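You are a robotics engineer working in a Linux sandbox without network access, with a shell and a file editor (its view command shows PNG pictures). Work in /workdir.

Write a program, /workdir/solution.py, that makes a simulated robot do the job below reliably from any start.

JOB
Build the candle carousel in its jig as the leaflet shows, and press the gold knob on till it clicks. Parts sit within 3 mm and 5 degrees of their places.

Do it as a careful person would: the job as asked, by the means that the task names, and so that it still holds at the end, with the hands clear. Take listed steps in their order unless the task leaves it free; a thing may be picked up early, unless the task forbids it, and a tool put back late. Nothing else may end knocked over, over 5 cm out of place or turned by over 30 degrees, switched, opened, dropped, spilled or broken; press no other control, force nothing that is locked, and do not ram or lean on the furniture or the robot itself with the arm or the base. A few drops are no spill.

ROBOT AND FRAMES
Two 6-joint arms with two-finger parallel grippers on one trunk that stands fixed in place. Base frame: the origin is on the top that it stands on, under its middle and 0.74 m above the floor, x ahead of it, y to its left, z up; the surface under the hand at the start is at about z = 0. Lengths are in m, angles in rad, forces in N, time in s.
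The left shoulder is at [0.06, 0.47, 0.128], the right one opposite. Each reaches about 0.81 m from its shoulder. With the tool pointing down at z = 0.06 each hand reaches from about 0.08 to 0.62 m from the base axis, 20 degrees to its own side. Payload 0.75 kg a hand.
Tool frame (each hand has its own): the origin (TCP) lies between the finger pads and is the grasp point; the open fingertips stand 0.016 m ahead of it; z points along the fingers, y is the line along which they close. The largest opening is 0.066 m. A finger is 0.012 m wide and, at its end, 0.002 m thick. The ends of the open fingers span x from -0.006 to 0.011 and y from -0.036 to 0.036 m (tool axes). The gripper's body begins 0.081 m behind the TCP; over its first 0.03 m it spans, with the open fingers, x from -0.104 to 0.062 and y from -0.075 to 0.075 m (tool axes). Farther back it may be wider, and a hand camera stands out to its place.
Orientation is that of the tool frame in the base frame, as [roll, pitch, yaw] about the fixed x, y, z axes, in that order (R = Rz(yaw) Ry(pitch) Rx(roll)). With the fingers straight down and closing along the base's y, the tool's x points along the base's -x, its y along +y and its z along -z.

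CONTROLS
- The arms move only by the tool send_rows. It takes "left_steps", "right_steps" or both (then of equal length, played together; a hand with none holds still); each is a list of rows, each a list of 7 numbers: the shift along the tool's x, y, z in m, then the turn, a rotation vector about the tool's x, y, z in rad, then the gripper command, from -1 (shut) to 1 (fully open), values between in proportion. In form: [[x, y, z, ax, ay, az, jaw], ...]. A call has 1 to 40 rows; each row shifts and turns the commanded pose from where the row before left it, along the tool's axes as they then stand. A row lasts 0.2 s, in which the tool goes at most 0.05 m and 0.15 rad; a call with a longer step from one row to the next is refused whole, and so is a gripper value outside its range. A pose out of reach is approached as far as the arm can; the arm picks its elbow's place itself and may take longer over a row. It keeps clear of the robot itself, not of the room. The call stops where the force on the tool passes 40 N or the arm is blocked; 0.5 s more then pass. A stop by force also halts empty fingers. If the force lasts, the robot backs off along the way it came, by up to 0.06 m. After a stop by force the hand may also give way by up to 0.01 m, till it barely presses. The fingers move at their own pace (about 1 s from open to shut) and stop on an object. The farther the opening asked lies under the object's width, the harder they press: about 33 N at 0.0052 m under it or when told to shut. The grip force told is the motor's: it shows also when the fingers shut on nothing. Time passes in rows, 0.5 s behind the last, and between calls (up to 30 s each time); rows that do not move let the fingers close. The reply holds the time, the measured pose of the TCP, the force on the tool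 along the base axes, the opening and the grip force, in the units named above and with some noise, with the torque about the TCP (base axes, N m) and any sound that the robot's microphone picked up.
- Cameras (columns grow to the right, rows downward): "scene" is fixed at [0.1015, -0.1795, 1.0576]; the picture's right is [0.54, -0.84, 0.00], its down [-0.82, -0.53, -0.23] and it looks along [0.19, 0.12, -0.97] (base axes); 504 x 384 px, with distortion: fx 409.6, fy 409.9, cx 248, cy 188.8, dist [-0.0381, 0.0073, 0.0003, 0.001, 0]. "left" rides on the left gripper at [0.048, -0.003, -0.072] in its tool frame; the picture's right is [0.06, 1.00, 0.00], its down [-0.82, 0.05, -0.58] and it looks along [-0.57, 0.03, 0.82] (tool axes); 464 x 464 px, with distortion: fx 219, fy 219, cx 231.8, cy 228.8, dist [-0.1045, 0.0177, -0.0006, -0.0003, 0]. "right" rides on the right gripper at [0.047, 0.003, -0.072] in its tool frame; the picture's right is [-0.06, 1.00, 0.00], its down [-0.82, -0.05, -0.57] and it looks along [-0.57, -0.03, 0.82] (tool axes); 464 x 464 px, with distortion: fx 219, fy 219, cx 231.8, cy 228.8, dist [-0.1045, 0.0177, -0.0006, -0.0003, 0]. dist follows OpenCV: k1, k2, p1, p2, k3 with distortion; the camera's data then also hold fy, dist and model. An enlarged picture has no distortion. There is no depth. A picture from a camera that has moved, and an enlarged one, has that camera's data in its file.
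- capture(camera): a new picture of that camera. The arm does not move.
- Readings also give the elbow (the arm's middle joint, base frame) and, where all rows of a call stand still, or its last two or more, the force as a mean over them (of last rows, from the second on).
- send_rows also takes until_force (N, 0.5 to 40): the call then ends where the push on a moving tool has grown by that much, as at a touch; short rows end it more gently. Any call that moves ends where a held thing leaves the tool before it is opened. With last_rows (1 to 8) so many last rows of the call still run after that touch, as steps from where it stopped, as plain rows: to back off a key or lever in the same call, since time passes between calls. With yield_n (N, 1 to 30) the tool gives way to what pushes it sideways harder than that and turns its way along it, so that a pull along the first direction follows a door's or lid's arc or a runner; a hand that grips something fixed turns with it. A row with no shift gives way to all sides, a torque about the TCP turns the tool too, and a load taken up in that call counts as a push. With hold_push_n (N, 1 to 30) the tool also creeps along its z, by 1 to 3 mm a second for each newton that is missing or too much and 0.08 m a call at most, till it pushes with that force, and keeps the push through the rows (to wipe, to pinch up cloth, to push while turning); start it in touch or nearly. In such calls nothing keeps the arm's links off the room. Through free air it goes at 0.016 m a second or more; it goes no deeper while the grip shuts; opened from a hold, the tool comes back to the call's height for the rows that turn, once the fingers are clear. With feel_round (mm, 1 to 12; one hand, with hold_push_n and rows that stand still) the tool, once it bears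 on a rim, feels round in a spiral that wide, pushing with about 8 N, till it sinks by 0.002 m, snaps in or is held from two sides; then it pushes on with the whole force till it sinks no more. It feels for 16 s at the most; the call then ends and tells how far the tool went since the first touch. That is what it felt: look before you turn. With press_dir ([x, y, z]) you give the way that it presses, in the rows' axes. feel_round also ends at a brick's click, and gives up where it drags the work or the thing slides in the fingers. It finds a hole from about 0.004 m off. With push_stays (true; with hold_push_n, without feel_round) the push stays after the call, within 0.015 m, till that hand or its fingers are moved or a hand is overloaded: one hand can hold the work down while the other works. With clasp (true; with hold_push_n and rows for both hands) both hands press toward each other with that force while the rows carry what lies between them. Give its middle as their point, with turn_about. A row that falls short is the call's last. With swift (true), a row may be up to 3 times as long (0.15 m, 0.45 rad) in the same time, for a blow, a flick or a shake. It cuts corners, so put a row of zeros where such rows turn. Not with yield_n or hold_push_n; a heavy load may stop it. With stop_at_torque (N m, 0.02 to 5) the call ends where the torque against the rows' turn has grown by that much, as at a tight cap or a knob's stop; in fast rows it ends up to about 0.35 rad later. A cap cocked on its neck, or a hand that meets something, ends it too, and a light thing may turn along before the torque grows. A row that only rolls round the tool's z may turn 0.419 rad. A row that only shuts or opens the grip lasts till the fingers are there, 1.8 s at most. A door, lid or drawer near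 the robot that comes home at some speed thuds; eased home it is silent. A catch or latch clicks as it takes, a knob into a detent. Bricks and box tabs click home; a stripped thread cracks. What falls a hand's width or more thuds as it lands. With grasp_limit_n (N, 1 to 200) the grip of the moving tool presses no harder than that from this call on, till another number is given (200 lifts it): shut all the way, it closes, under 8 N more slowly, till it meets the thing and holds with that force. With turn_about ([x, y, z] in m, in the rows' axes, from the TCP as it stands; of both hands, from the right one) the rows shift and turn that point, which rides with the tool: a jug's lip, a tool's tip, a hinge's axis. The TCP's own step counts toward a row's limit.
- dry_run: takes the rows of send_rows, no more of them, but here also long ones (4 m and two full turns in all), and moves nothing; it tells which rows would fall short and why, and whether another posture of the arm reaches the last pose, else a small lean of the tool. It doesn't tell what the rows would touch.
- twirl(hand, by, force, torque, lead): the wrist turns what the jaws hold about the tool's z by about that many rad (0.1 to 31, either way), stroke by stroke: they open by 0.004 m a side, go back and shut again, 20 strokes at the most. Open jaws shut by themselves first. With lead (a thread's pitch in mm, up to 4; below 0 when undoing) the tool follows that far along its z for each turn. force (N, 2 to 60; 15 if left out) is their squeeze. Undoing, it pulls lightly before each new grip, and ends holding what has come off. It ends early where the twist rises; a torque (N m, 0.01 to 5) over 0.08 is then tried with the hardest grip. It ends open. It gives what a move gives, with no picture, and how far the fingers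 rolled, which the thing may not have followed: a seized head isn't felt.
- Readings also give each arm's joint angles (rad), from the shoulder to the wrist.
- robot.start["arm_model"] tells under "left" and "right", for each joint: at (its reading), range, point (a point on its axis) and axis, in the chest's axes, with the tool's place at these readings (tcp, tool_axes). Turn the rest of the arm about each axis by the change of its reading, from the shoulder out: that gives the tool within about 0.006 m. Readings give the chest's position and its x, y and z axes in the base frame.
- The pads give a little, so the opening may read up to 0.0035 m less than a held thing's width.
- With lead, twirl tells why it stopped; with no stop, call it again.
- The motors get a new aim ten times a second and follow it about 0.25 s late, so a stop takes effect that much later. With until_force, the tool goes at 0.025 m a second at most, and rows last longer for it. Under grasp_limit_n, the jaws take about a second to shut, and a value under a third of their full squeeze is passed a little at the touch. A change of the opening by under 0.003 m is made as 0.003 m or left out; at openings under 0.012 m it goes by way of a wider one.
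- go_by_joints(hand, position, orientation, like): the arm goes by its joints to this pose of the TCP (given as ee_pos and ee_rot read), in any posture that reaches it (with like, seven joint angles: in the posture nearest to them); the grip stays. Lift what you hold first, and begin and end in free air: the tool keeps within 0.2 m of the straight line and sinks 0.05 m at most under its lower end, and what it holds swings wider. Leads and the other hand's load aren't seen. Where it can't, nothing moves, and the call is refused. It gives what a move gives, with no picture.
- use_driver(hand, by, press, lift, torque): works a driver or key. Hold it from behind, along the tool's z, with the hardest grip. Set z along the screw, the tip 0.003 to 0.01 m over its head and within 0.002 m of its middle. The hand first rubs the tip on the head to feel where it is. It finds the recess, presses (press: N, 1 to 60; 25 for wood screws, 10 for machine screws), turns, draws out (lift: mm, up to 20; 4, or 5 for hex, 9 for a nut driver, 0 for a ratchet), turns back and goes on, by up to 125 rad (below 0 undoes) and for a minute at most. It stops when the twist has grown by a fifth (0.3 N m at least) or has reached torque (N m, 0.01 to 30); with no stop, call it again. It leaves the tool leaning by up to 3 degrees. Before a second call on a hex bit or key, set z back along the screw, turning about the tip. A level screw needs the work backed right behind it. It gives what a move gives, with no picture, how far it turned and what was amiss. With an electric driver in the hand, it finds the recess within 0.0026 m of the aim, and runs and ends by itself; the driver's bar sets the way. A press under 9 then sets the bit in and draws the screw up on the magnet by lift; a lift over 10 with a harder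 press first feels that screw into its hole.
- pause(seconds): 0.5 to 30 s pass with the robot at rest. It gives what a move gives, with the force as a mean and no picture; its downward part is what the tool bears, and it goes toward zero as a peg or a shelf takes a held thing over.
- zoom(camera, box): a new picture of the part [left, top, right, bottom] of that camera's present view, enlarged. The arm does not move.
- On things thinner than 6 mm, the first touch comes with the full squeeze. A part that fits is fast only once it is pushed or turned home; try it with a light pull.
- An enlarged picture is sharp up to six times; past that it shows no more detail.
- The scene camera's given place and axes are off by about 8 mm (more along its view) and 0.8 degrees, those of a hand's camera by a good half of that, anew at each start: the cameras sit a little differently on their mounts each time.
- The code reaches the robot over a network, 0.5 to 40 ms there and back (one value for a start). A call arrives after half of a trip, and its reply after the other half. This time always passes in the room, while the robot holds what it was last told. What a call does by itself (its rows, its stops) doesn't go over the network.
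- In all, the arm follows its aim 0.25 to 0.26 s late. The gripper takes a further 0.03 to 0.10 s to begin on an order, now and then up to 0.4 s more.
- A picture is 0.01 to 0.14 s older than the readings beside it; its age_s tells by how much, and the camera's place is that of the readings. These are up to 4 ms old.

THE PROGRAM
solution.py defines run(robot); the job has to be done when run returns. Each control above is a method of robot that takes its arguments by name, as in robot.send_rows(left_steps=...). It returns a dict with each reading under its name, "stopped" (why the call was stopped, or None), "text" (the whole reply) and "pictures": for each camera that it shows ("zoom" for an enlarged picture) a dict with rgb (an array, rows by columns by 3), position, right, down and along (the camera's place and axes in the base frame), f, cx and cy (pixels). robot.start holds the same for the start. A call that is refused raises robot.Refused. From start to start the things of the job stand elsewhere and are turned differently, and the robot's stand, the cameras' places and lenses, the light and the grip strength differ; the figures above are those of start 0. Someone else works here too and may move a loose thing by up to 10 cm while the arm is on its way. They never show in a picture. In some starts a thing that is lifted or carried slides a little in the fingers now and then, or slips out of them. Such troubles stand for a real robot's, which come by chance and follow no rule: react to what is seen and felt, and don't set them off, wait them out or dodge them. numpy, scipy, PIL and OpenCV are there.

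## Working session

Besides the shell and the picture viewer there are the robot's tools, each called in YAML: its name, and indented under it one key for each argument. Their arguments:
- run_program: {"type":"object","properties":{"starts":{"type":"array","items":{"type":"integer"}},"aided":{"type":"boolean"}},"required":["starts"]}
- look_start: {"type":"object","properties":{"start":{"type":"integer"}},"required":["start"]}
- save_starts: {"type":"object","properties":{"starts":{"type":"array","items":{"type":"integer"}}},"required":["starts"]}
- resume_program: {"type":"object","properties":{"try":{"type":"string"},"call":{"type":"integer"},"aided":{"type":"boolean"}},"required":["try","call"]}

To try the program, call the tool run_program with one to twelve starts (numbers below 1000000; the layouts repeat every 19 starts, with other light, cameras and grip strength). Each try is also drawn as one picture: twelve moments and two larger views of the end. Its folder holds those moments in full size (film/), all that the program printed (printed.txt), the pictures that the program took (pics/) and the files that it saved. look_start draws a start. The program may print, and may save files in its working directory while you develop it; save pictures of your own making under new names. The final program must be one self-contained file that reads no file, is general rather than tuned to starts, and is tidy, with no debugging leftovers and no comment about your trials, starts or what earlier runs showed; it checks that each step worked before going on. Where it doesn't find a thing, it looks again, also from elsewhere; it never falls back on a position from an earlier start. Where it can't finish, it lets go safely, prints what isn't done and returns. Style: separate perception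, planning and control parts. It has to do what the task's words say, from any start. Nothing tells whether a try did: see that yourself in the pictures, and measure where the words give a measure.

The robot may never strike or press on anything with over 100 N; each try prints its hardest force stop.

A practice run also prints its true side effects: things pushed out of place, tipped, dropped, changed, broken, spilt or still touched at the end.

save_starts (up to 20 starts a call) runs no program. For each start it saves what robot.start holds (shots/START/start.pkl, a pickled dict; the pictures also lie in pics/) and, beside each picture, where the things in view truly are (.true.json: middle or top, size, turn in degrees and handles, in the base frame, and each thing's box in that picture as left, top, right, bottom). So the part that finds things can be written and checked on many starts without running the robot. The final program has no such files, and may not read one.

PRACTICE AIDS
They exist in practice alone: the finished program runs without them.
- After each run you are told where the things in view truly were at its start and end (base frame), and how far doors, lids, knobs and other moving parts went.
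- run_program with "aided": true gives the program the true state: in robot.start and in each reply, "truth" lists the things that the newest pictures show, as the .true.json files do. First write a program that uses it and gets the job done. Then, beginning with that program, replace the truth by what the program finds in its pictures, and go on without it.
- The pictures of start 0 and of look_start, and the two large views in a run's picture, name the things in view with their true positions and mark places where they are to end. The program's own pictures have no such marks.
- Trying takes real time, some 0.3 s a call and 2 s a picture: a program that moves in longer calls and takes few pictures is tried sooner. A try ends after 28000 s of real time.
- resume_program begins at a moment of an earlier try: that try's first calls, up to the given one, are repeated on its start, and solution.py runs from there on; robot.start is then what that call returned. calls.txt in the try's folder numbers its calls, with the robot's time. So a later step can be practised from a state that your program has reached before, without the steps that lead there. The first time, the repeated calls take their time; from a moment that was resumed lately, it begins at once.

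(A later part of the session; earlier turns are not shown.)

```bash
cd /workdir; cat src/a_head.py src/b_geom.py src/c_kit.py
```

```text
"""Builds the candle carousel in its jig with two arms.

Geometry    rigid transforms, solids and the shapes of the kit
Perception  fits those shapes to the edges in the camera pictures
Planning    arm kinematics, clearances, grasps and paths
Control     moves the soft arms and learns how they differ from their readings
Assembly    the steps of the leaflet, each one checked before the next
"""
import collections
import contextlib
import copy
import functools
import itertools

import cv2
import numpy as np
from scipy.linalg import block_diag
from scipy.spatial import ConvexHull
from scipy.spatial.transform import Rotation

MM = 1e-3
DEG = np.pi / 180
UP = np.array([0.0, 0.0, 1.0])
# ======================================================================================
# Geometry
# ======================================================================================

def frame(rot=None, pos=(0, 0, 0)):
    out = np.eye(4)
    if rot is not None:
        out[:3, :3] = rot
    out[:3, 3] = pos
    return out


def frames(rot, pos):
    """Many poses at once."""
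    out = np.zeros(np.broadcast_shapes(rot.shape[:-2], np.shape(pos)[:-1]) + (4, 4))
    out[..., :3, :3], out[..., :3, 3], out[..., 3, 3] = rot, pos, 1
    return out


def inverse(pose):
    return frame(pose[:3, :3].T, -pose[:3, :3].T @ pose[:3, 3])


def apply(pose, points):
    """Many points under one pose, or one point under many poses."""
    return np.asarray(points) @ np.swapaxes(pose[..., :3, :3], -1, -2) + pose[..., :3, 3]


def turn(vector):
    return Rotation.from_rotvec(vector).as_matrix()


def turn_vector(rot):
    return Rotation.from_matrix(rot).as_rotvec()


def about(axis, angle):
    """Rotation matrices about coordinate axis 0, 1 or 2, for one angle or an array."""
    angle = np.asarray(angle, float)
    out = np.zeros(angle.shape + (3, 3))
    i, j = (axis + 1) % 3, (axis + 2) % 3
    out[..., axis, axis] = 1
    out[..., i, i] = out[..., j, j] = np.cos(angle)
    out[..., j, i] = np.sin(angle)
    out[..., i, j] = -np.sin(angle)
    return out


def norm(vector):
    return np.linalg.norm(vector, axis=-1)


def unit(vector):
    return vector / np.maximum(norm(vector), 1e-12)[..., None]


def wrap(angle, period=2 * np.pi):
    return (angle + period / 2) % period - period / 2


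def standing(x, y, z=0.0, yaw=0.0):
    return frame(about(2, yaw), (x, y, z))


def shifted(pose, shift):
    return frame(pose[:3, :3], pose[:3, 3] + shift)


def nudged(pose, twist):
    """The pose shifted and turned about its own origin, both along the outer axes."""
    return frame(turn(twist[3:]) @ pose[:3, :3], pose[:3, 3] + twist[:3])


def twist_between(start, end):
    rot = end[..., :3, :3] @ np.swapaxes(start[..., :3, :3], -1, -2)
    return np.concatenate([end[..., :3, 3] - start[..., :3, 3], turn_vector(rot)], -1)


def yaw_of(pose):
    return np.arctan2(pose[1, 0], pose[0, 0])


def lean_of(pose):
    return np.arccos(np.clip(pose[2, 2], -1, 1))


def swing(start, end):
    """The smallest rotation that takes one unit vector to another."""
    axis = np.cross(start, end)
    return turn(unit(axis) * np.arctan2(norm(axis), start @ end))


# How each surface looks: log brightness, red against green, red and green against blue.
PAINTS = {"table": (0.0, 0.22, 0.42), "wood": (-0.1, 0.24, 0.55), "walnut": (-0.6, 0.33, 0.45),
          "green": (-0.7, -0.45, 0.0), "gold": (-0.3, 0.33, 1.5), "red": (-0.9, 1.2, 0.5),
          "white": (0.1, 0.05, 0.05), "black": (-1.7, 0.05, 0.05), "hole": (-2.0, -0.2, 0.1),
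          "steel": (-0.1, 0.03, 0.03), "hand": (-2.0, 0.1, 0.1)}
PAINT = {name: index for index, name in enumerate(PAINTS)}


class Lathe:
    """A solid of revolution about a vertical axis. The profile rows are radius and height
    in mm; they run outward along the underside, up, and inward over the top. A third entry
    names the paint from there on."""

    def __init__(self, profile, at=(0, 0), traced=True):
        self.at = np.array([at[0], at[1], 0.0]) * MM
        self.rz = np.array([row[:2] for row in profile], float) * MM
        names = itertools.accumulate((row[2:] for row in profile[:-1]), lambda old, new: new or old)
        self.paint = np.array([PAINT[name[0]] for name in names])
        self.step = np.diff(self.rz, axis=0)
        self.normal = unit(self.step[:, ::-1] * (1, -1))
        self.traced = traced

    def edges(self, eye, spacing):
        """Points and tangents along the outline and the creases, as seen from the eye."""
        eye = eye - self.at
        reach, bearing = np.hypot(eye[0], eye[1]), np.arctan2(eye[1], eye[0])
        rz, tangent_rz, angle, around = [], [], [], []
        for k, (step, (nr, nz)) in enumerate(zip(self.step, self.normal)):
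            r, z = self.rz[k]
            if abs(nr * r - nz * (eye[2] - z)) < abs(nr) * reach:
                side = np.arccos((nr * r - nz * (eye[2] - z)) / (nr * reach))
                count = int(norm(step) / spacing + 0.8)
                along = self.rz[k] + np.outer((np.arange(count) + 0.5) / max(count, 1), step)
                rz.append(np.vstack([along, along]))
                angle.append(np.repeat([side, -side], count))
                tangent_rz.append(np.tile(step, (2 * count, 1)))
                around.append(np.zeros(2 * count))
            r, z = self.rz[k + 1]
            if r < 0.4 * MM:
                continue
            pair = self.normal[k:k + 2]
            count = max(8, int(2 * np.pi * r / spacing))
            ring = (np.arange(count) + 0.5) * 2 * np.pi / count
            facing = np.outer(pair[:, 0], reach * np.cos(ring) - r) + pair[:, 1:] * (eye[2] - z) > 0
            sharp = len(pair) == 1 or pair[0] @ pair[1] < 0.6 or self.paint[k] != self.paint[k + 1]
            ring = ring[facing.any(0) if sharp else facing[0] != facing[1]]
            rz.append(np.tile((r, z), (len(ring), 1)))
            angle.append(ring)
            tangent_rz.append(np.zeros((len(ring), 2)))
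            around.append(np.ones(len(ring)))
        rz, tangent_rz, around = np.vstack(rz), np.vstack(tangent_rz), np.concatenate(around)
        angle = np.concatenate(angle) + bearing
        c, s = np.cos(angle), np.sin(angle)
        points = np.c_[rz[:, 0] * c, rz[:, 0] * s, rz[:, 1]] + self.at
        tangents = np.c_[tangent_rz[:, 0] * c - around * s, tangent_rz[:, 0] * s + around * c, tangent_rz[:, 1]]
        return points, unit(tangents)

    def cast(self, eye, rays):
        """Distance along each unit ray to the solid, and the paint and normal met there."""
        depth, paint, normal = np.full(len(rays), np.inf), np.zeros(len(rays), int), np.zeros_like(rays)
        eye = eye - self.at
        flat = np.maximum(norm(rays[:, :2]), 1e-9)
        near = np.abs(eye[0] * rays[:, 1] - eye[1] * rays[:, 0]) / flat < self.rz[:, 0].max() + 1e-5
        if near.any():
            d = rays[near]
            dz = np.where(np.abs(d[:, 2:]) < 1e-4, 1e-4, d[:, 2:])
            t0, dt = (self.rz[:-1, 1] - eye[2]) / dz, self.step[:, 1] / dz
            dd, de = flat[near, None] ** 2, d[:, :2] @ eye[:2, None]
            r0, dr = self.rz[:-1, 0], self.step[:, 0]
            a = dd * dt * dt - dr * dr
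            b = (dd * t0 + de) * dt - r0 * dr
            c = (dd * t0 + 2 * de) * t0 + eye[:2] @ eye[:2] - r0 * r0
            root = np.sqrt(np.maximum(b * b - a * c, 0))
            a = np.where(np.abs(a) < 1e-18, 1e-18, a)
            best = np.full(t0.shape, np.inf)
            for u in ((-b - root) / a, (-b + root) / a):
                t = t0 + u * dt
                best = np.where((root > 0) & (u >= 0) & (u <= 1) & (t > 0) & (t < best), t, best)
            piece = best.argmin(1)
            depth[near], paint[near] = best.min(1), self.paint[piece]
            outward = unit(eye[:2] + d[:, :2] * np.minimum(depth[near], 9)[:, None])
            normal[near] = np.c_[outward * self.normal[piece, :1], self.normal[piece, 1]]
        return depth, paint, normal


class Block:
    """The convex solid spanned by corners given in mm."""

    def __init__(self, corners, paint, traced=True):
        self.corners = np.array(corners, float) * MM
        hull = ConvexHull(self.corners)
        alike = hull.equations[:, :3] @ hull.equations[:, :3].T > 0.9999
        self.planes = hull.equations[np.unique(alike.argmax(1))]
        self.paint, self.traced = PAINT[paint], traced
        self.ribs = []
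        for i, (face, others) in enumerate(zip(hull.simplices, hull.neighbors)):
            for k, j in enumerate(others):
                if i < j and not alike[i, j]:
                    self.ribs.append((*self.corners[np.delete(face, k)], hull.equations[[i, j]]))

    def edges(self, eye, spacing):
        points, tangents = [np.zeros((0, 3))], [np.zeros((0, 3))]
        for start, end, planes in self.ribs:
            facing = planes[:, :3] @ eye + planes[:, 3] > 0
            if facing[0] != facing[1] or (facing[0] and planes[0, :3] @ planes[1, :3] < 0.6):
                count = int(norm(end - start) / spacing + 0.5)
                points.append(start + np.outer((np.arange(count) + 0.5) / max(count, 1), end - start))
                tangents.append(np.tile(unit(end - start), (count, 1)))
        return np.vstack(points), np.vstack(tangents)

    def cast(self, eye, rays):
        slope = rays @ self.planes[:, :3].T
        t = -(self.planes[:, :3] @ eye + self.planes[:, 3]) / np.where(np.abs(slope) < 1e-12, 1e-12, slope)
        entries = np.where(slope < 0, t, -np.inf)
        enter, leave = entries.max(1), np.where(slope >= 0, t, np.inf).min(1)
        depth = np.where((enter < leave) & (enter > 0), enter, np.inf)
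        return depth, np.full(len(rays), self.paint), self.planes[entries.argmax(1), :3]


def box(x, y, z, paint, traced=True):
    return Block(list(itertools.product(x, y, z)), paint, traced)


def spot(at, radius, height, paint):
    """A round mark on a level face: a hole or the head of a screw."""
    return Lathe([(radius, height, paint), (radius, height + 0.02), (0, height + 0.02)], at)


def wedge(near, far, paint, traced=True):
    """The solid between two level rectangles, each given as its x range, y range and height."""
    return Block([(x, y, z) for xs, ys, z in (near, far) for x in xs for y in ys], paint, traced)


class Bulk:
    """The room a thing takes up, as six-sided blocks and as balls (x, y, z, radius). The edges
    of the blocks are among the balls, with no radius."""

    def __init__(self, blocks=(), balls=(), pitch=0.03):
        points = [np.linspace(a, b, int(norm(b - a) / pitch) + 2) for block in blocks for a, b, _ in block.ribs]
        points = np.unique(np.vstack(points + [np.zeros((0, 3))]).round(6), axis=0)
        self.balls = np.vstack([np.pad(points, ((0, 0), (0, 1))), np.reshape(balls, (-1, 4))])
        self.planes = np.array([block.planes for block in blocks]).reshape(-1, 6, 4)

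    @staticmethod
    def of(pieces):
        """The union of (bulk, pose) pairs."""
        out = Bulk()
        for bulk, pose in pieces:
            out.balls = np.vstack([out.balls, np.c_[apply(pose, bulk.balls[:, :3]), bulk.balls[:, 3]]])
            out.planes = np.vstack([out.planes, bulk.planes @ inverse(pose)])
        return out


def rod(radius, foot, top):
    """Balls that fill an upright cylinder given in mm."""
    inset = min(0.6 * radius, (top - foot) / 2)
    heights = np.linspace(foot + inset, top - inset, int((top - foot) / max(radius, 5)) + 1)
    return [np.array([0, 0, z, radius]) * MM for z in heights]


def post(radius, foot, top):
    return [box((-radius, radius), (-radius, radius), (foot, top), "wood")]


def disc(radius, foot, top):
    """Four blocks that make up an octagon."""
    corners = box((-radius, radius), (-0.414 * radius, 0.414 * radius), (foot, top), "wood").corners / MM
    return [Block(corners @ about(2, k * 45 * DEG), "wood") for k in range(4)]
# ======================================================================================
# Geometry: the kit and the hands (mm)
# ======================================================================================

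BASE_TOP, WASHER_TOP, PIN_TOP = 22.0, 26.0, 44.0
CUP_PLACES, CUP_FLOOR, CUP_RIM = list(itertools.product((-62, 62), repeat=2)), 23.0, 36.0
PILLAR_PLACES, PILLAR_FOOT, PILLAR_HEAD, PILLAR_TOP = [(0, -70), (0, 70)], 13.0, 138.0, 150.0
RING_PLACES = [(31 * np.cos(a), 31 * np.sin(a)) for a in np.arange(3) * 120 * DEG]
DISC_TOP, RING_RIM, SHAFT_TOP, SPINDLE_TOP = 8.0, 14.0, 141.0, 177.0
HUB_TOP = 26.0


class Kind:
    """A sort of thing.

    solids, bulk, load   its look, and the room it takes up standing and carried
    count                how many of them the kit has
    marks                for each of its paints, points in it (or heights on its axis) to look for
    period               the turn after which it looks the same; 0 if it is round
    levels, lying        how high its foot may stand, and how it leans when it has fallen over
    heights, tilts       where the pads' middle grips it and how the tool leans, both best first
    spare                more heights, for when it has fallen over
    widths               its least and greatest width between the fingers
    feet                 the points along its x that meet its seat
    """

    def __init__(self, name, solids, bulk, load=None, count=1, marks=(), period=0,
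                 levels=(0,), lying=0, heights=(), tilts=(), spare=(), widths=(0, 0), feet=(0,)):
        self.name, self.solids, self.bulk, self.load, self.count = name, solids, bulk, load or bulk, count
        self.marks = np.array([at if np.ndim(at) else (0, 0, at) for paint in marks for at in marks[paint]]) * MM
        self.paints = [PAINT[paint] for paint in marks for _ in marks[paint]]
        self.period, self.fallen, self.rests = period * DEG, self, sorted({0, lying * DEG})
        self.levels, self.lying = np.array(levels) * MM, lying * DEG
        self.heights, self.tilts, self.spare = np.array(heights) * MM, np.array(tilts) * DEG, np.array(spare) * MM
        self.least_width, self.width = np.array(widths) * MM
        self.feet = np.outer(feet, (MM, 0, 0))
        self.height = (self.load.balls[:, 2] + self.load.balls[:, 3]).max()
        self.centre = self.height / 2 * UP
        self.radius = norm(self.load.balls[:, :2]).max()
        self.size = 1.1 * np.hypot(self.radius, self.height / 2)

    def tipped(self, lean):
        """Its pose when it leans toward x with its lowest point at no height."""
        return frame(about(1, lean), -(self.load.balls[:, :3] @ about(1, lean)[2]).min() * UP)


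BASE = Kind(
    "base",
    [box((-85, 85), (-85, 85), (4.4, BASE_TOP - 0.5), "green"),
     Lathe([(11.1, BASE_TOP, "gold"), (11.1, WASHER_TOP), (3.85, WASHER_TOP), (3.85, 42.6), (2.3, PIN_TOP), (0, PIN_TOP)]),
     *[Lathe([(16, BASE_TOP, "gold"), (16, CUP_FLOOR), (10.5, CUP_FLOOR), (10.5, CUP_RIM), (7.75, CUP_RIM),
              (7.75, CUP_FLOOR), (0, CUP_FLOOR)], at) for at in CUP_PLACES],
     *[spot(at, 5.25, BASE_TOP - 0.4, "hole") for at in PILLAR_PLACES],
     box((-97, 97), (-97, 97), (0, 4), "walnut", traced=False),
     *[box(*sides, (4, 12), "walnut", traced=False)
       for across in ((86, 97), (-97, -86)) for sides in ((across, (-30, 30)), ((-30, 30), across))]],
    Bulk([box((-85, 85), (-85, 85), (0, BASE_TOP), "green"), box((-97, 97), (-97, 97), (0, 4), "walnut"),
          box((-97, 97), (-30, 30), (0, 12), "walnut"), box((-30, 30), (-97, 97), (0, 12), "walnut")],
         [np.array([x, y, 27, 12]) * MM for x, y in CUP_PLACES] + rod(4, BASE_TOP, PIN_TOP), pitch=0.06))

TURNTABLE = Kind(
    "turntable",
    [Lathe([(0, 0, "wood"), (47, 0), (47, DISC_TOP), (9, DISC_TOP), (9, 22), (4, 28), (4, SHAFT_TOP),
            (2.25, SHAFT_TOP, "gold"), (2.25, 175.5), (0.8, SPINDLE_TOP), (0, SPINDLE_TOP)]),
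     *[Lathe([(13, DISC_TOP, "wood"), (14.5, DISC_TOP), (14.5, RING_RIM), (11.35, RING_RIM), (11.35, DISC_TOP),
              (10, DISC_TOP)], at) for at in RING_PLACES]],
    Bulk(disc(47, 0, RING_RIM), rod(9, 8, 28) + rod(4, 28, SHAFT_TOP) + rod(2.6, SHAFT_TOP, SPINDLE_TOP), pitch=0.1),
    Bulk(disc(47, 0, RING_RIM) + post(4, RING_RIM, SPINDLE_TOP)),
    marks={"wood": (20, 50, 85, 120), "gold": (148, 158, 168)}, period=120, lying=105,
    heights=(118,), tilts=(45, 55, 35, 62), spare=(60, 90), widths=(8, 8))

TURNTABLE.fallen = Kind("turntable", [], TURNTABLE.load, marks={
    "wood": [*itertools.product((-25, 25), (-25, 25), (4,)), 20, 70], "gold": (148, 158, 168)})

SNOWMAN = Kind(
    "snowman",
    [Lathe([(0, 0, "white"), (11, 0), (11, 9.4), (12.85, 14.9), (12.7, 19.9), (11.25, 23.3), (8.9, 27, "red"), (10.1, 27),
            (10.1, 31), (9.1, 31, "white"), (10, 35.5), (9.1, 39), (7.3, 42, "black"), (10.5, 42), (10.5, 44),
            (7.15, 44), (7.15, 55), (6.2, 56), (0, 56)])],
    Bulk([], rod(12.9, 0, 27) + rod(10.5, 27, 44) + rod(7.5, 44, 56)),
    Bulk(post(11.5, 0, 44) + post(7, 44, 56)),
    count=3, marks={"white": (10, 20, 35), "black": (47, 53)}, lying=95,
    heights=(35, 43), tilts=(45, 38, 52, 30, 20), widths=(18, 21))

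CANDLE = Kind(
    "candle",
    [Lathe([(0, 0, "red"), (6.7, 0), (7.5, 1), (7.5, 58), (3, 66), (0, 66)])],
    Bulk([], rod(7.5, 0, 58) + rod(3, 58, 66)), Bulk(post(7, 0, 66)),
    count=4, marks={"red": (6, 24, 36, 48, 60)}, levels=(4,), lying=90,
    heights=(38, 48), tilts=(35, 42, 28, 20, 50, 13), spare=(12, 25), widths=(15, 15))

PILLAR = Kind(
    "pillar",
    [Lathe([(0, 0, "wood"), (4.4, 0), (5, 0.6), (5, PILLAR_FOOT), (11, PILLAR_FOOT), (11, 23.8), (8.2, 28.8),
            (11.1, 40.1), (7.6, 52.1), (8.8, 77.9), (9.05, 86.8), (8.95, 112.8), (7, 120.7), (11, 127),
            (11, PILLAR_HEAD), (4, PILLAR_HEAD), (4, 148.8), (2.8, PILLAR_TOP), (0, PILLAR_TOP)])],
    Bulk([], rod(11.4, PILLAR_FOOT, PILLAR_HEAD) + rod(4.2, PILLAR_HEAD, PILLAR_TOP)),
    Bulk(post(4.5, 0, PILLAR_FOOT) + post(10.5, PILLAR_FOOT, PILLAR_HEAD) + post(4, PILLAR_HEAD, PILLAR_TOP)),
    count=2, marks={"wood": (20, 40, 60, 80, 100, 120, 135)}, levels=(6,), lying=90,
    heights=(106, 133), tilts=(42, 50, 35, 57, 28), spare=(19, 40, 80), widths=(18, 22))
PILLAR.rests = [PILLAR.lying]    # it would topple off its peg
# A fallen pillar is as bright as the table, and shows by the shadows along its two sides.
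PILLAR.fallen = Kind("pillar", [], PILLAR.load, marks={
    "table": range(25, 130, 20), "wood": list(itertools.product((6,), (-11, 11), range(20, 135, 28)))})

BAR = Kind(
    "bar",
    [box((-86, 86), (-13, 13), (0, 12), "green"), *[spot((x, 0), 4.4, 12, "hole") for x in (-70, 0, 70)]],
    Bulk([box((-86, 86), (-13, 13), (0, 12), "green")]),
    marks={"green": list(itertools.product((-81, -35, 35, 81), (-8, 8), (9,)))}, period=180, levels=(0, 10),
    heights=(12,), tilts=(30, 37, 23, 15, 5), widths=(26, 26), feet=(-70, 0, 70))

FAN = Kind(
    "fan",
    [Lathe([(0, 0, "red"), (15.9, 0), (15.9, 24.9), (14.8, HUB_TOP), (2.6, HUB_TOP, "hole"), (0, HUB_TOP)])],
    Bulk(disc(80, 3, 16) + post(12, 0, HUB_TOP - 4)), Bulk(disc(80, 3, 16) + post(14, 0, HUB_TOP)),
    marks={"red": [*itertools.product((-9, 9), (-9, 9), (22,)), 14]},
    heights=(22.5,), tilts=(20, 27, 12, 35, 42, 50), widths=(32, 32))
BLADES = [Lathe([(17, 7, "wood"), (75, 5), (75, 14), (17, 13), (17, 7)], traced=False)]

KNOB = Kind(
    "knob",
    [Lathe([(0, 0, "gold"), (10, 0), (10, 11.2), (4.7, 17), (7.8, 21.2), (7.8, 24.6), (6.6, 27.2), (1, 36), (0, 36)])],
    Bulk([], rod(10.5, 0, 14) + rod(8, 14, 36)), Bulk(post(9.5, 0, 36)),
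    marks={"gold": (4, 11, 23)}, lying=95,
    heights=(12,), tilts=(35, 42, 27, 18, 8), spare=(6,), widths=(20, 20))

KIT = [BAR, TURNTABLE, FAN, PILLAR, SNOWMAN, CANDLE, KNOB]    # the larger parts first

# The stretch of a rack around one of the parts that stand in it, and what there is of it whichever way it runs.
RACK = Kind("rack", [box((-33, 33), (-17, 17), (0, 20), "walnut")], Bulk([box((-33, 33), (-18, 18), (0, 21), "walnut")]))
COLLAR = [Lathe([(0, 0, "walnut"), (17, 0), (17, 20), (0, 20)], traced=False)]

# The rest that the bar is meant to lie on: two blocks on a strip.
REST_BLOCKS = [box(ends, (-20, 20), (0, 10), "walnut") for ends in ((-46, -34), (34, 46))]
REST_BLOCKS.append(box((-34, 34), (-12, 12), (0, 2), "walnut"))
REST = Kind("rest", REST_BLOCKS, Bulk(REST_BLOCKS, pitch=0.012), period=180, marks={
    "wood": [*itertools.product((-40, 40), (-14, 0, 14), (9,)), (-18, 0, 2), (18, 0, 2)],
    "table": [(0, -22, 0), (0, 22, 0), (-58, 0, 0), (58, 0, 0)]})

LEAFLET = Kind(
    "leaflet",
    [Block([(x + d, y, z) for x, z in ((-96, 0), (80, 262)) for y in (-210, 210) for d in (0, 2)], "white")],
    Bulk([wedge(((-97, 97), (-210, 210), 0), ((78, 97), (-210, 210), 265), "white")]),
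    marks={"white": [(-96 + 0.672 * z, y, z) for z in (6, 60, 130) for y in (-203, -100, 0, 100, 203)]}, period=20)

# Kept clear till it is known where the leaflet stands.
FAR_END = Kind("far end", [], Bulk([box((620, 900), (-900, 900), (0, 280), "white")], pitch=9))

PAD = np.array([3.0, 0.0, 8.0]) * MM    # the middle of the pads in the tool frame
PALM = [box((-27, 27), (-76, 76), (-100, -70), "hand", False), box((27, 62), (-14, 14), (-96, -70), "hand", False),
        box((-118, -37), (-25, 25), (-138, -94), "hand", False), box((-37, 20), (-34, 34), (-220, -100), "hand", False)]
FOREARM_BLOCK = box((-30, 325), (-33, 33), (-28, 28), "hand", False)
FOREARM_BULK = Bulk([FOREARM_BLOCK], pitch=0.06)
TURRET = Bulk([box((-85, 85), (-85, 85), (-128, 45), "hand"), *disc(102, -128, -124)], pitch=0.09)
SIDE_BOUND, FAR_BOUND = 575, 770    # walls may stand right beyond the arms' feet and the leaflet
BOUNDS = Bulk([box((-900, 1500), side * np.array([SIDE_BOUND, 1500]), (-100, 1500), "white") for side in (1, -1)]
              + [box((FAR_BOUND, 1500), (-1500, 1500), (-100, 1500), "white")], pitch=9)
POLE = Bulk([box((-55, 55), (-55, 55), (0, 40), "hand"), box((-28, 28), (-28, 28), (0, 800), "hand")], pitch=0.04)


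@functools.cache
def fingers(opening):
    """The solids of both fingers for an opening in mm."""
    solids = []
    for side in (1, -1):
        tip, middle, root = (((x0, x1), side * (opening / 2 + np.array([y0, y1])), z) for x0, x1, y0, y1, z in
                             ((-1.2, 8.8, -0.13, 1.53, 15.3), (-10.9, 14, 2.6, 14.1, -12), (-27, 27, 5, 29, -52)))
        solids += [wedge(tip, middle, "hand"), wedge(middle, root, "hand", False),
                   box(root[0], root[1], (-70, -52), "hand", False)]
    return solids


@functools.cache
def hand_bulk(opening):
    return Bulk(fingers(opening) + PALM, pitch=0.045)
```

```bash
cd /workdir; cat src/d_vision.py
```

```text
# ======================================================================================
# Perception: fitting shapes to pictures
# ======================================================================================

TABLE = ((0.02, 0.72), (-0.58, 0.58))    # the part of the table that the arms work over
SEEN, SURE, WELL_SEEN = 0.35, 0.45, 0.62    # levels of a fitted part's support
FALLEN = 45 * DEG    # a part that leans more has fallen over
SHADE = 0.35    # weight of brightness against colour
LOOKS = np.array(list(PAINTS.values())) * (SHADE, 1, 1)


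class Body:
    """Solids with a pose. A fit leaves how many of its edge points should show, its support
    (the share of them that the pictures bear out) and its spread (the covariance of its pose)."""

    def __init__(self, solids, pose):
        self.solids, self.pose = solids, pose
        self.showing, self.support, self.spread = 0.0, 0.0, None

    def shadow(self, places):
        """The share of the light that it takes from places on the table."""
        return 0.0


class Part(Body):
    def __init__(self, kind, pose, seat=None):
        super().__init__(kind.solids, pose)
        self.kind, self.seat, self.hemmed_in = kind, seat, False

    def point(self, height):
        return apply(self.pose, height * UP)

    @property
    def middle(self):
        return apply(self.pose, self.kind.centre)

    @property
    def marks(self):
        return apply(self.pose, self.kind.marks)

    @property
    def heights(self):
        """Of its lowest and its highest point."""
        return np.sort(apply(self.pose, self.kind.load.balls[:, :3])[:, 2])[[0, -1]]

    @property
    def upright(self):
        return lean_of(self.pose) < 4 * DEG

    @property
    def fallen(self):
        return lean_of(self.pose) > FALLEN

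    @property
    def seen(self):
        """Whether a close look bore it out. Little shows of a wooden part that lies over the wooden table."""
        return self.support > SEEN * (0.55 if self.fallen and self.kind in (PILLAR, TURNTABLE) else 1)

    @property
    def credit(self):
        """Its support, less something if it has fallen over, which is the less likely."""
        return self.support - 0.1 * (lean_of(self.pose) > 10 * DEG)

    def shadow(self, places):
        if not self.fallen:
            return 0.0
        along = np.clip(apply(inverse(self.pose), places)[:, 2:], 0, self.kind.height)
        away = self.point(0) + along * self.pose[:3, 2] - places
        return 0.6 * self.kind.least_width * away[:, 2] / np.maximum(norm(away), MM) ** 2

    def overlaps(self, other):
        return (norm(self.marks[:, None] - other.marks).min() < 11 * MM
                or norm(self.middle - other.middle) < 0.6 * min(self.kind.radius, other.kind.radius))

    def aligned(self, other):
        """Its pose; a round part's is turned about its axis to be most like the other pose."""
        if self.kind is BAR:
            return self.pose
        return frame(swing(other[:3, 2], self.pose[:3, 2]) @ other[:3, :3], self.pose[:3, 3])


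def doubt(shift, turning):
    """Six standard deviations of a pose, from mm and degrees."""
    return np.r_[np.broadcast_to(shift, 3) * MM, np.broadcast_to(turning, 3) * DEG]


def firmness(doubts, axes=np.eye(3)):
    """The inverse covariance of a pose whose doubts hold along the given axes."""
    axes = np.kron(np.eye(2), axes)
    return doubts if doubts.ndim == 2 else axes @ np.diag(doubts ** -2.0) @ axes.T


def resting_doubt(part):
    """How a loose part's pose may be off. Racks and the bar's rest lift and tip their parts,
    and what has fallen may lean on anything."""
    if part.kind is BAR or not part.upright or part.pose[2, 3] > part.kind.levels.max() + 3 * MM:
        return doubt((12, 12, 4), (5, 5, 8))
    if part.kind in (CANDLE, PILLAR):
        return doubt((12, 12, 2), 1.5)
    return doubt((12, 12, 1), (0.4, 0.4, 8))


def lying_doubt(part):
    """The same for a fallen part in a single view, where its shading would mislead as to how high it lies."""
    return firmness(doubt((12, 12, 0.2), (8, 0.15, 8)), about(2, np.arctan2(part.pose[1, 2], part.pose[0, 2])))


class View:
    """One picture. Its lens is a body, which several views from one place can share; the
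    riders are bodies that hide things in this view alone."""

    def __init__(self, picture, lens, riders=()):
        self.lens, self.riders = lens, list(riders)
        self.rgb = np.asarray(picture["rgb"])
        self.size = np.array(self.rgb.shape[1::-1])
        self.focal = np.array([picture["f"], picture.get("fy", picture["f"])], float)
        self.centre = np.array([picture["cx"], picture["cy"]], float)
        self.dist = np.asarray(picture.get("dist", np.zeros(5)), float)

    def project(self, points):
        """Pixels and depths of points of the room."""
        local = apply(inverse(self.lens.pose), points)
        depth = local[..., 2]
        xy = np.clip(local[..., :2] / np.maximum(depth, 1e-4)[..., None], -2, 2)
        return self.distort(xy) * self.focal + self.centre, depth

    def distort(self, xy):
        k1, k2, p1, p2, _ = self.dist
        x, y = xy[..., 0], xy[..., 1]
        r2 = x * x + y * y
        gain = 1 + k1 * r2 + k2 * r2 * r2
        return np.stack([x * gain + 2 * p1 * x * y + p2 * (r2 + 2 * x * x),
                         y * gain + 2 * p2 * x * y + p1 * (r2 + 2 * y * y)], -1)

    def rays(self, pixels):
        seen = (np.asarray(pixels, float) - self.centre) / self.focal
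        xy = seen.copy()
        for _ in range(8 if self.dist.any() else 0):
            xy += seen - self.distort(xy)
        return unit(np.concatenate([xy, np.ones_like(xy[..., :1])], -1)) @ self.lens.pose[:3, :3].T

    @property
    def eye(self):
        return self.lens.pose[:3, 3]

    def on_level(self, pixels, height):
        """Where the pixels' rays meet a level plane."""
        rays = self.rays(pixels)
        return self.eye + rays * ((height - self.eye[2]) / np.minimum(rays[..., 2:], -1e-3))

    def inside(self, pixels, margin=0):
        return ((pixels >= margin) & (pixels <= self.size - 1 - margin)).all(-1)

    @functools.lru_cache(24)
    def looks(self, blur):
        """The picture in the terms of LOOKS, in which exposure and colour cast only add a constant."""
        log = np.log(cv2.GaussianBlur(self.rgb.astype(np.float32), (0, 0), blur) + 8)
        r, g, b = log[..., 0], log[..., 1], log[..., 2]
        return np.dstack([SHADE * (r + g) / 2, r - g, (r + g) / 2 - b]).astype(np.float32)

    @functools.lru_cache(10)
    def slopes(self, blur):
        """How the looks change from pixel to pixel, rightward and downward; with a border of zeros."""
        slopes = [cv2.Sobel(self.looks(blur), cv2.CV_32F, dx, 1 - dx, scale=1 / 8) for dx in (1, 0)]
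        return np.pad(np.dstack(slopes), ((1, 1), (1, 1), (0, 0)))


def sample(image, pixels):
    image, pixels = image.astype(np.float32, copy=False), pixels.astype(np.float32)
    return cv2.remap(image, pixels[..., 0], pixels[..., 1], cv2.INTER_LINEAR, borderMode=cv2.BORDER_REPLICATE)


def cast(bodies, eye, rays):
    """Depth, paint, shade and body index of what each ray meets first; the table if nothing.
    The light comes from above, so a face is the darker the less it looks up."""
    depth = np.where(rays[:, 2] < 0, (eye[2] + 2 * MM) / np.maximum(-rays[:, 2], 1e-6), np.inf)
    paint, shade, owner = np.zeros(len(rays), int), np.zeros(len(rays)), np.full(len(rays), -1)
    for index, body in enumerate(bodies):
        local_eye, local_rays = apply(inverse(body.pose), eye), rays @ body.pose[:3, :3]
        for solid in body.solids:
            d, p, normal = solid.cast(local_eye, local_rays)
            nearer = d < depth
            depth[nearer], paint[nearer], owner[nearer] = d[nearer], p[nearer], index
            shade[nearer] = 0.5 * (normal[nearer] @ body.pose[2, :3] - 1)
    places = eye + rays[owner < 0] * np.minimum(depth[owner < 0], 9)[:, None]
    shade[owner < 0] = np.log(1 - np.clip(sum(body.shadow(places) for body in bodies), 0, 0.7))
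    return depth, paint, shade, owner


class Trace:
    """The visible edges of one body in one view, and the change of colour expected across them."""

    def __init__(self, view, body, scene, pitch=5.0):
        self.view, self.body = view, body
        eye = apply(inverse(body.pose), view.eye)
        spacing = pitch * max(norm(eye), 0.08) / view.focal[0]
        pieces = [solid.edges(eye, spacing) for solid in body.solids if solid.traced]
        self.points, self.tangents = (np.vstack(part) for part in zip(*pieces))
        self.update()
        self.keep(view.inside(self.pixels, 3) & (self.depth > 0.02))
        scene = [other for other in scene if other is not body] + [body] + view.riders
        offset = apply(body.pose, self.points) - view.eye
        self.keep(cast(scene, view.eye, unit(offset))[0] > norm(offset) - 0.3 * MM)
        count = len(self.points)
        sides = np.vstack([self.pixels + side * self.normals for side in (-2.0, -0.5, 0.5, 2.0)])
        paint, shade, owner = (part.reshape(4, count) for part in cast(scene, view.eye, view.rays(sides))[1:])
        looks = LOOKS[paint] + shade[..., None] * (SHADE, 0, 0)
        change = looks[3] - looks[0]
        self.plain = norm(change) < 0.1
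        self.faint = self.plain | (norm(change[:, 1:]) < 0.17) & (norm(change) < 0.3)
        self.change = unit(np.where(self.faint[:, None], change * (1, 0, 0), change))
        self.outside = (owner[0] == scene.index(body)) - 1.0 * (owner[3] == scene.index(body))
        clean = (norm(looks[0] - looks[1]) < 0.12) & (norm(looks[2] - looks[3]) < 0.12)
        self.keep(clean & (owner == scene.index(body)).any(0) & (looks[[0, 3], :, 0].max(0) > -1.5 * SHADE))

    def keep(self, chosen):
        for name, value in vars(self).items():
            if isinstance(value, np.ndarray):
                setattr(self, name, value[chosen])

    def update(self):
        points = apply(self.body.pose, self.points)
        self.pixels, self.depth = self.view.project(points)
        along = self.view.project(points + 1e-4 * self.tangents @ self.body.pose[:3, :3].T)[0] - self.pixels
        self.normals = unit(along)[:, ::-1] * (1, -1)

    def worth(self):
        return np.where(self.plain, 0.2, np.where(self.faint, 0.6, 1.0))

    def response(self, slope):
        """How strongly slopes of the looks (edge, place, 3) agree with the expected change."""
        return np.where(self.plain[:, None], np.abs(slope[..., 0]), np.einsum("nsc,nc->ns", slope, self.change))

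    def search(self, reach):
        """Finds each edge in the picture within reach pixels along its normal."""
        self.update()
        coarse = 2 if reach > 9 else 1
        steps = np.arange(-reach - coarse, reach + 1.01 * coarse, 0.5 * coarse)
        line = self.pixels[:, None] + steps[:, None] * self.normals[:, None]
        along = 1.2 * coarse * (self.normals[:, ::-1] * (1, -1))[:, None]
        looks = sum(sample(self.view.looks(0.8 * coarse), line + side * along) for side in (-1, 0, 1)) / 3
        strength = self.response(looks[:, 3:-1] - looks[:, 1:-3])
        steps = steps[2:-2]
        peak = (strength >= np.roll(strength, 1, 1)) & (strength >= np.roll(strength, -1, 1))
        peak[:, [0, -1]] = False
        liking = np.where(peak, np.maximum(strength, 0) * np.exp(-(steps / reach) ** 2), 0)
        best = liking.argmax(1)
        rows = np.arange(len(best))
        strength = strength[rows, best] * (liking[rows, best] > 0)
        self.found = self.pixels + steps[best, None] * self.normals
        self.found += self.centre_on_edge()[:, None] * self.normals
        self.weight = np.clip(strength / np.where(self.faint, 0.02, 0.05) - 0.3, 0, 1) * self.view.inside(self.found, 2)
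        self.weight *= self.worth() / np.where(self.faint, coarse ** 2, 1)

    def centre_on_edge(self):
        """The offset from the found places to where the colour is halfway across the edge."""
        steps = np.arange(-2.5, 2.51, 0.5)
        line = self.found[:, None] + steps[:, None] * self.normals[:, None]
        along = 1.2 * (self.normals[:, ::-1] * (1, -1))[:, None]
        colour = sum(sample(self.view.rgb, line + side * along) for side in (-1, 0, 1))
        across = unit(colour[:, -3] - colour[:, 2])
        rise = np.maximum(np.einsum("nsc,nc->ns", np.diff(colour, axis=1), across), 0) ** 2
        middles = steps[1:] - 0.25
        rise *= np.exp(-(middles / 2.2) ** 4)
        return rise @ middles / (rise.sum(1) + 1e-6)

    def misses(self):
        """Distance in pixels from each edge to where it was found, and its slope per metre."""
        points = apply(self.body.pose, self.points)
        pixels = self.view.project(points)[0]
        slopes = [((self.view.project(points + 1e-5 * axis)[0] - pixels) * self.normals).sum(1) for axis in np.eye(3)]
        return ((self.found - pixels) * self.normals).sum(1), np.stack(slopes, 1) / 1e-5, points

    def met(self):
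        """Which edges were found where they are expected."""
        return np.abs(self.misses()[0]) < np.clip(0.35 * MM / self.depth * self.view.focal[0], 1.3, 1.8)

    def lopsidedness(self):
        """By how much more the outline was met on one side than on the other, as is the way with a chance likeness."""
        met = self.weight * self.met()
        return norm((met - met.sum() / self.worth().sum() * self.worth()) * self.outside @ self.normals)

    def agreement(self, shifts, blur):
        """For each shift in pixels, the share of the edges that the picture bears out."""
        index = np.clip(np.rint(self.pixels[:, None] + shifts).astype(int) + 1, 0, self.view.size + 1)
        slopes = self.view.slopes(blur)[index[..., 1], index[..., 0]] * np.float32(blur + 0.6)
        nx, ny = self.normals.T[:, :, None, None].astype(np.float32)
        across = self.response(slopes[..., :3] * nx + slopes[..., 3:] * ny)
        along = np.abs(self.response(slopes[..., 3:] * nx - slopes[..., :3] * ny))
        floor = np.where(self.faint, 0.008, 0.03)[:, None]
        merit = np.clip((across - along) / (np.abs(across) + along + floor), -0.3, 1)
        return self.worth() @ merit / max(self.worth().sum(), 1)


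def slide(view, body, scene, reach):
    """The shift in pixels, up to reach, at which the body's edges fit best, and how well."""
    trace = Trace(view, body, scene, pitch=7.0)
    if len(trace.points) < 8:
        return np.zeros(2), 0.0
    trace.keep(np.linspace(0, len(trace.points) - 1, min(len(trace.points), 160)).astype(int))
    best, step = np.zeros(2), max(1.0, reach / 14)
    while True:
        span = np.arange(-np.ceil(reach / step), np.ceil(reach / step) + 0.1) * step
        shifts = best + np.stack(np.meshgrid(span, span), -1).reshape(-1, 2)
        score = trace.agreement(shifts, max(1.0, round(step * 0.7)))
        best = shifts[score.argmax()]
        if step <= 1:
            return best, score.max()
        reach, step = 1.5 * step, max(1.0, step / 3)


def likelihoods(views, part, poses, scene, blur, most=240, caution=3.0):
    """For poses near the part's own: the share of its edges that the views would bear out.
    The caution is a number of edges that count as missed, which tells against poses that show few."""
    total, worth = np.zeros(len(poses)), caution
    for view in views:
        trace = Trace(view, part, scene)
        if len(trace.points):
            trace.keep(np.linspace(0, len(trace.points) - 1, min(len(trace.points), most)).astype(int))
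            points = np.einsum("mij,nj->nmi", poses[:, :3, :3], trace.points) + poses[:, :3, 3]
            total += trace.agreement(view.project(points)[0] - trace.pixels[:, None], blur) * trace.worth().sum()
            worth += trace.worth().sum()
    return total / worth


def fit(views, scene, doubts, reaches, anchors=(), expected=None):
    """Moves the bodies and lenses that have doubts, from where they are expected, till their
    edges and those of the anchors lie on the edges in the pictures."""
    slot = {body: slice(6 * i, 6 * i + 6) for i, body in enumerate(doubts)}
    expected = {body: (expected or {}).get(body, body.pose) for body in doubts}
    shown = [body for body in [*doubts, *anchors] if body.solids]
    for reach in reaches:
        traces = [Trace(view, body, scene) for view in views for body in shown]
        traces = [trace for trace in traces if len(trace.points)]
        for trace in traces:
            trace.search(reach)
        for scale in (reach / 1.5, reach / 2.5, max(reach / 4, 0.6)):
            stiffness = block_diag(*map(firmness, doubts.values()))
            pull = stiffness @ np.concatenate([twist_between(body.pose, expected[body]) for body in doubts])
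            for trace in traces:
                miss, slope, points = trace.misses()
                weight = trace.weight / (1 + (miss / scale) ** 2) ** 2 / np.clip(scale, 0.7, 3) ** 2
                rows = np.zeros((len(miss), len(pull)))
                for body, sign in ((trace.body, 1), (trace.view.lens, -1)):
                    if body in doubts:
                        rows[:, slot[body]] = sign * np.c_[slope, np.cross(points - body.pose[:3, 3], slope)]
                stiffness += rows.T @ (rows * weight[:, None])
                pull += rows.T @ (miss * weight)
            spread = np.linalg.inv(stiffness)
            for body in doubts:
                body.pose = nudged(body.pose, (spread @ pull)[slot[body]])
                body.spread = spread[slot[body], slot[body]]
    for body in [*doubts, *anchors]:
        own = [trace for trace in traces if body in (trace.body, trace.view.lens)]
        body.showing = sum(trace.worth().sum() for trace in own)
        body.support = sum(trace.weight @ trace.met() for trace in own) / (body.showing + 3)
    return traces


def best_fit(part, starts, doubts, fitting, favour=0.0):
    """Runs a fit of the bodies that have doubts once for each of the part's starting poses, and
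    keeps the result in which the part has the most support; the first is given the favour."""
    before, results = {body: body.pose for body in doubts}, []
    for start in starts:
        for body, pose in before.items():
            body.pose = pose
        part.pose = start
        fitting()
        results.append((part.support + favour * (not results), {body: vars(body).copy() for body in doubts}))
    for body, state in max(results, key=lambda result: result[0])[1].items():
        vars(body).update(state)


def peaks(kind, poses, scores, apart):
    """The numbers of the poses that score best, best first, no two closer than given."""
    outline = np.array([(0, 0, 0), (0, 0, kind.height), *kind.feet[::2] * 0.5])
    points = np.einsum("mij,nj->mni", poses[:, :3, :3], outline) + poses[:, None, :3, 3]
    left = np.argsort(-scores)
    while len(left):
        yield left[0]
        left = left[norm(points[left] - points[left[0]]).max(1) > apart]


def table_grid(pitch, height=0.0):
    x, y = np.meshgrid(np.arange(*TABLE[0], pitch), np.arange(*TABLE[1], pitch))
    return np.dstack([x, y, np.full(x.shape, height)])


def on_table(view, height, pitch):
    """A grid of places over the table, what the view shows there, and where it shows anything."""
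    places = table_grid(pitch, height)
    pixels, depth = view.project(places)
    return places, sample(view.looks(0.8), pixels), view.inside(pixels) & (depth > 0.05)


def green_patch(view):
    """The middle of the largest green patch that is broad enough for the base; or None."""
    places, looks, seen = on_table(view, BASE_TOP * MM, 3 * MM)
    green = (seen & (looks[..., 1] < -0.1) & (looks[..., 0] > SHADE * 3.3)).astype(np.uint8)
    for operation, size in ((cv2.MORPH_CLOSE, 9), (cv2.MORPH_OPEN, 19)):
        green = cv2.morphologyEx(green, operation, cv2.getStructuringElement(cv2.MORPH_ELLIPSE, (size, size)))
    count, labels, stats, _ = cv2.connectedComponentsWithStats(green)
    if count < 2:
        return None
    return places[labels == 1 + stats[1:, cv2.CC_STAT_AREA].argmax()].mean(0) * (1, 1, 0)


def best_place(view, kind, poses, scene, reach):
    """Of the given poses, each slid over the table by up to reach metres, the one whose edges
    fit the view best; with its score."""
    found = []
    for pose in poses:
        middle = apply(pose, kind.centre)
        pixel, depth = view.project(middle)
        shift, score = slide(view, Part(kind, pose), scene, reach / max(depth, 0.05) * view.focal[0])
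        found.append((shifted(pose, view.on_level(pixel + shift, middle[2]) - middle), score))
    return max(found, key=lambda pair: pair[1])


def fit_base(view, middle):
    """The base that stands near the middle, up to quarter turns. The view's lens, which may be far off, is fitted to it."""
    base = Part(BASE, best_place(view, BASE, [standing(*middle, yaw) for yaw in np.arange(0, 90, 9) * DEG], [], 0.04)[0])
    fit([view], [base], {view.lens: doubt(20, 4)}, (14, 10, 6, 4, 3, 2), [base])
    return base
```

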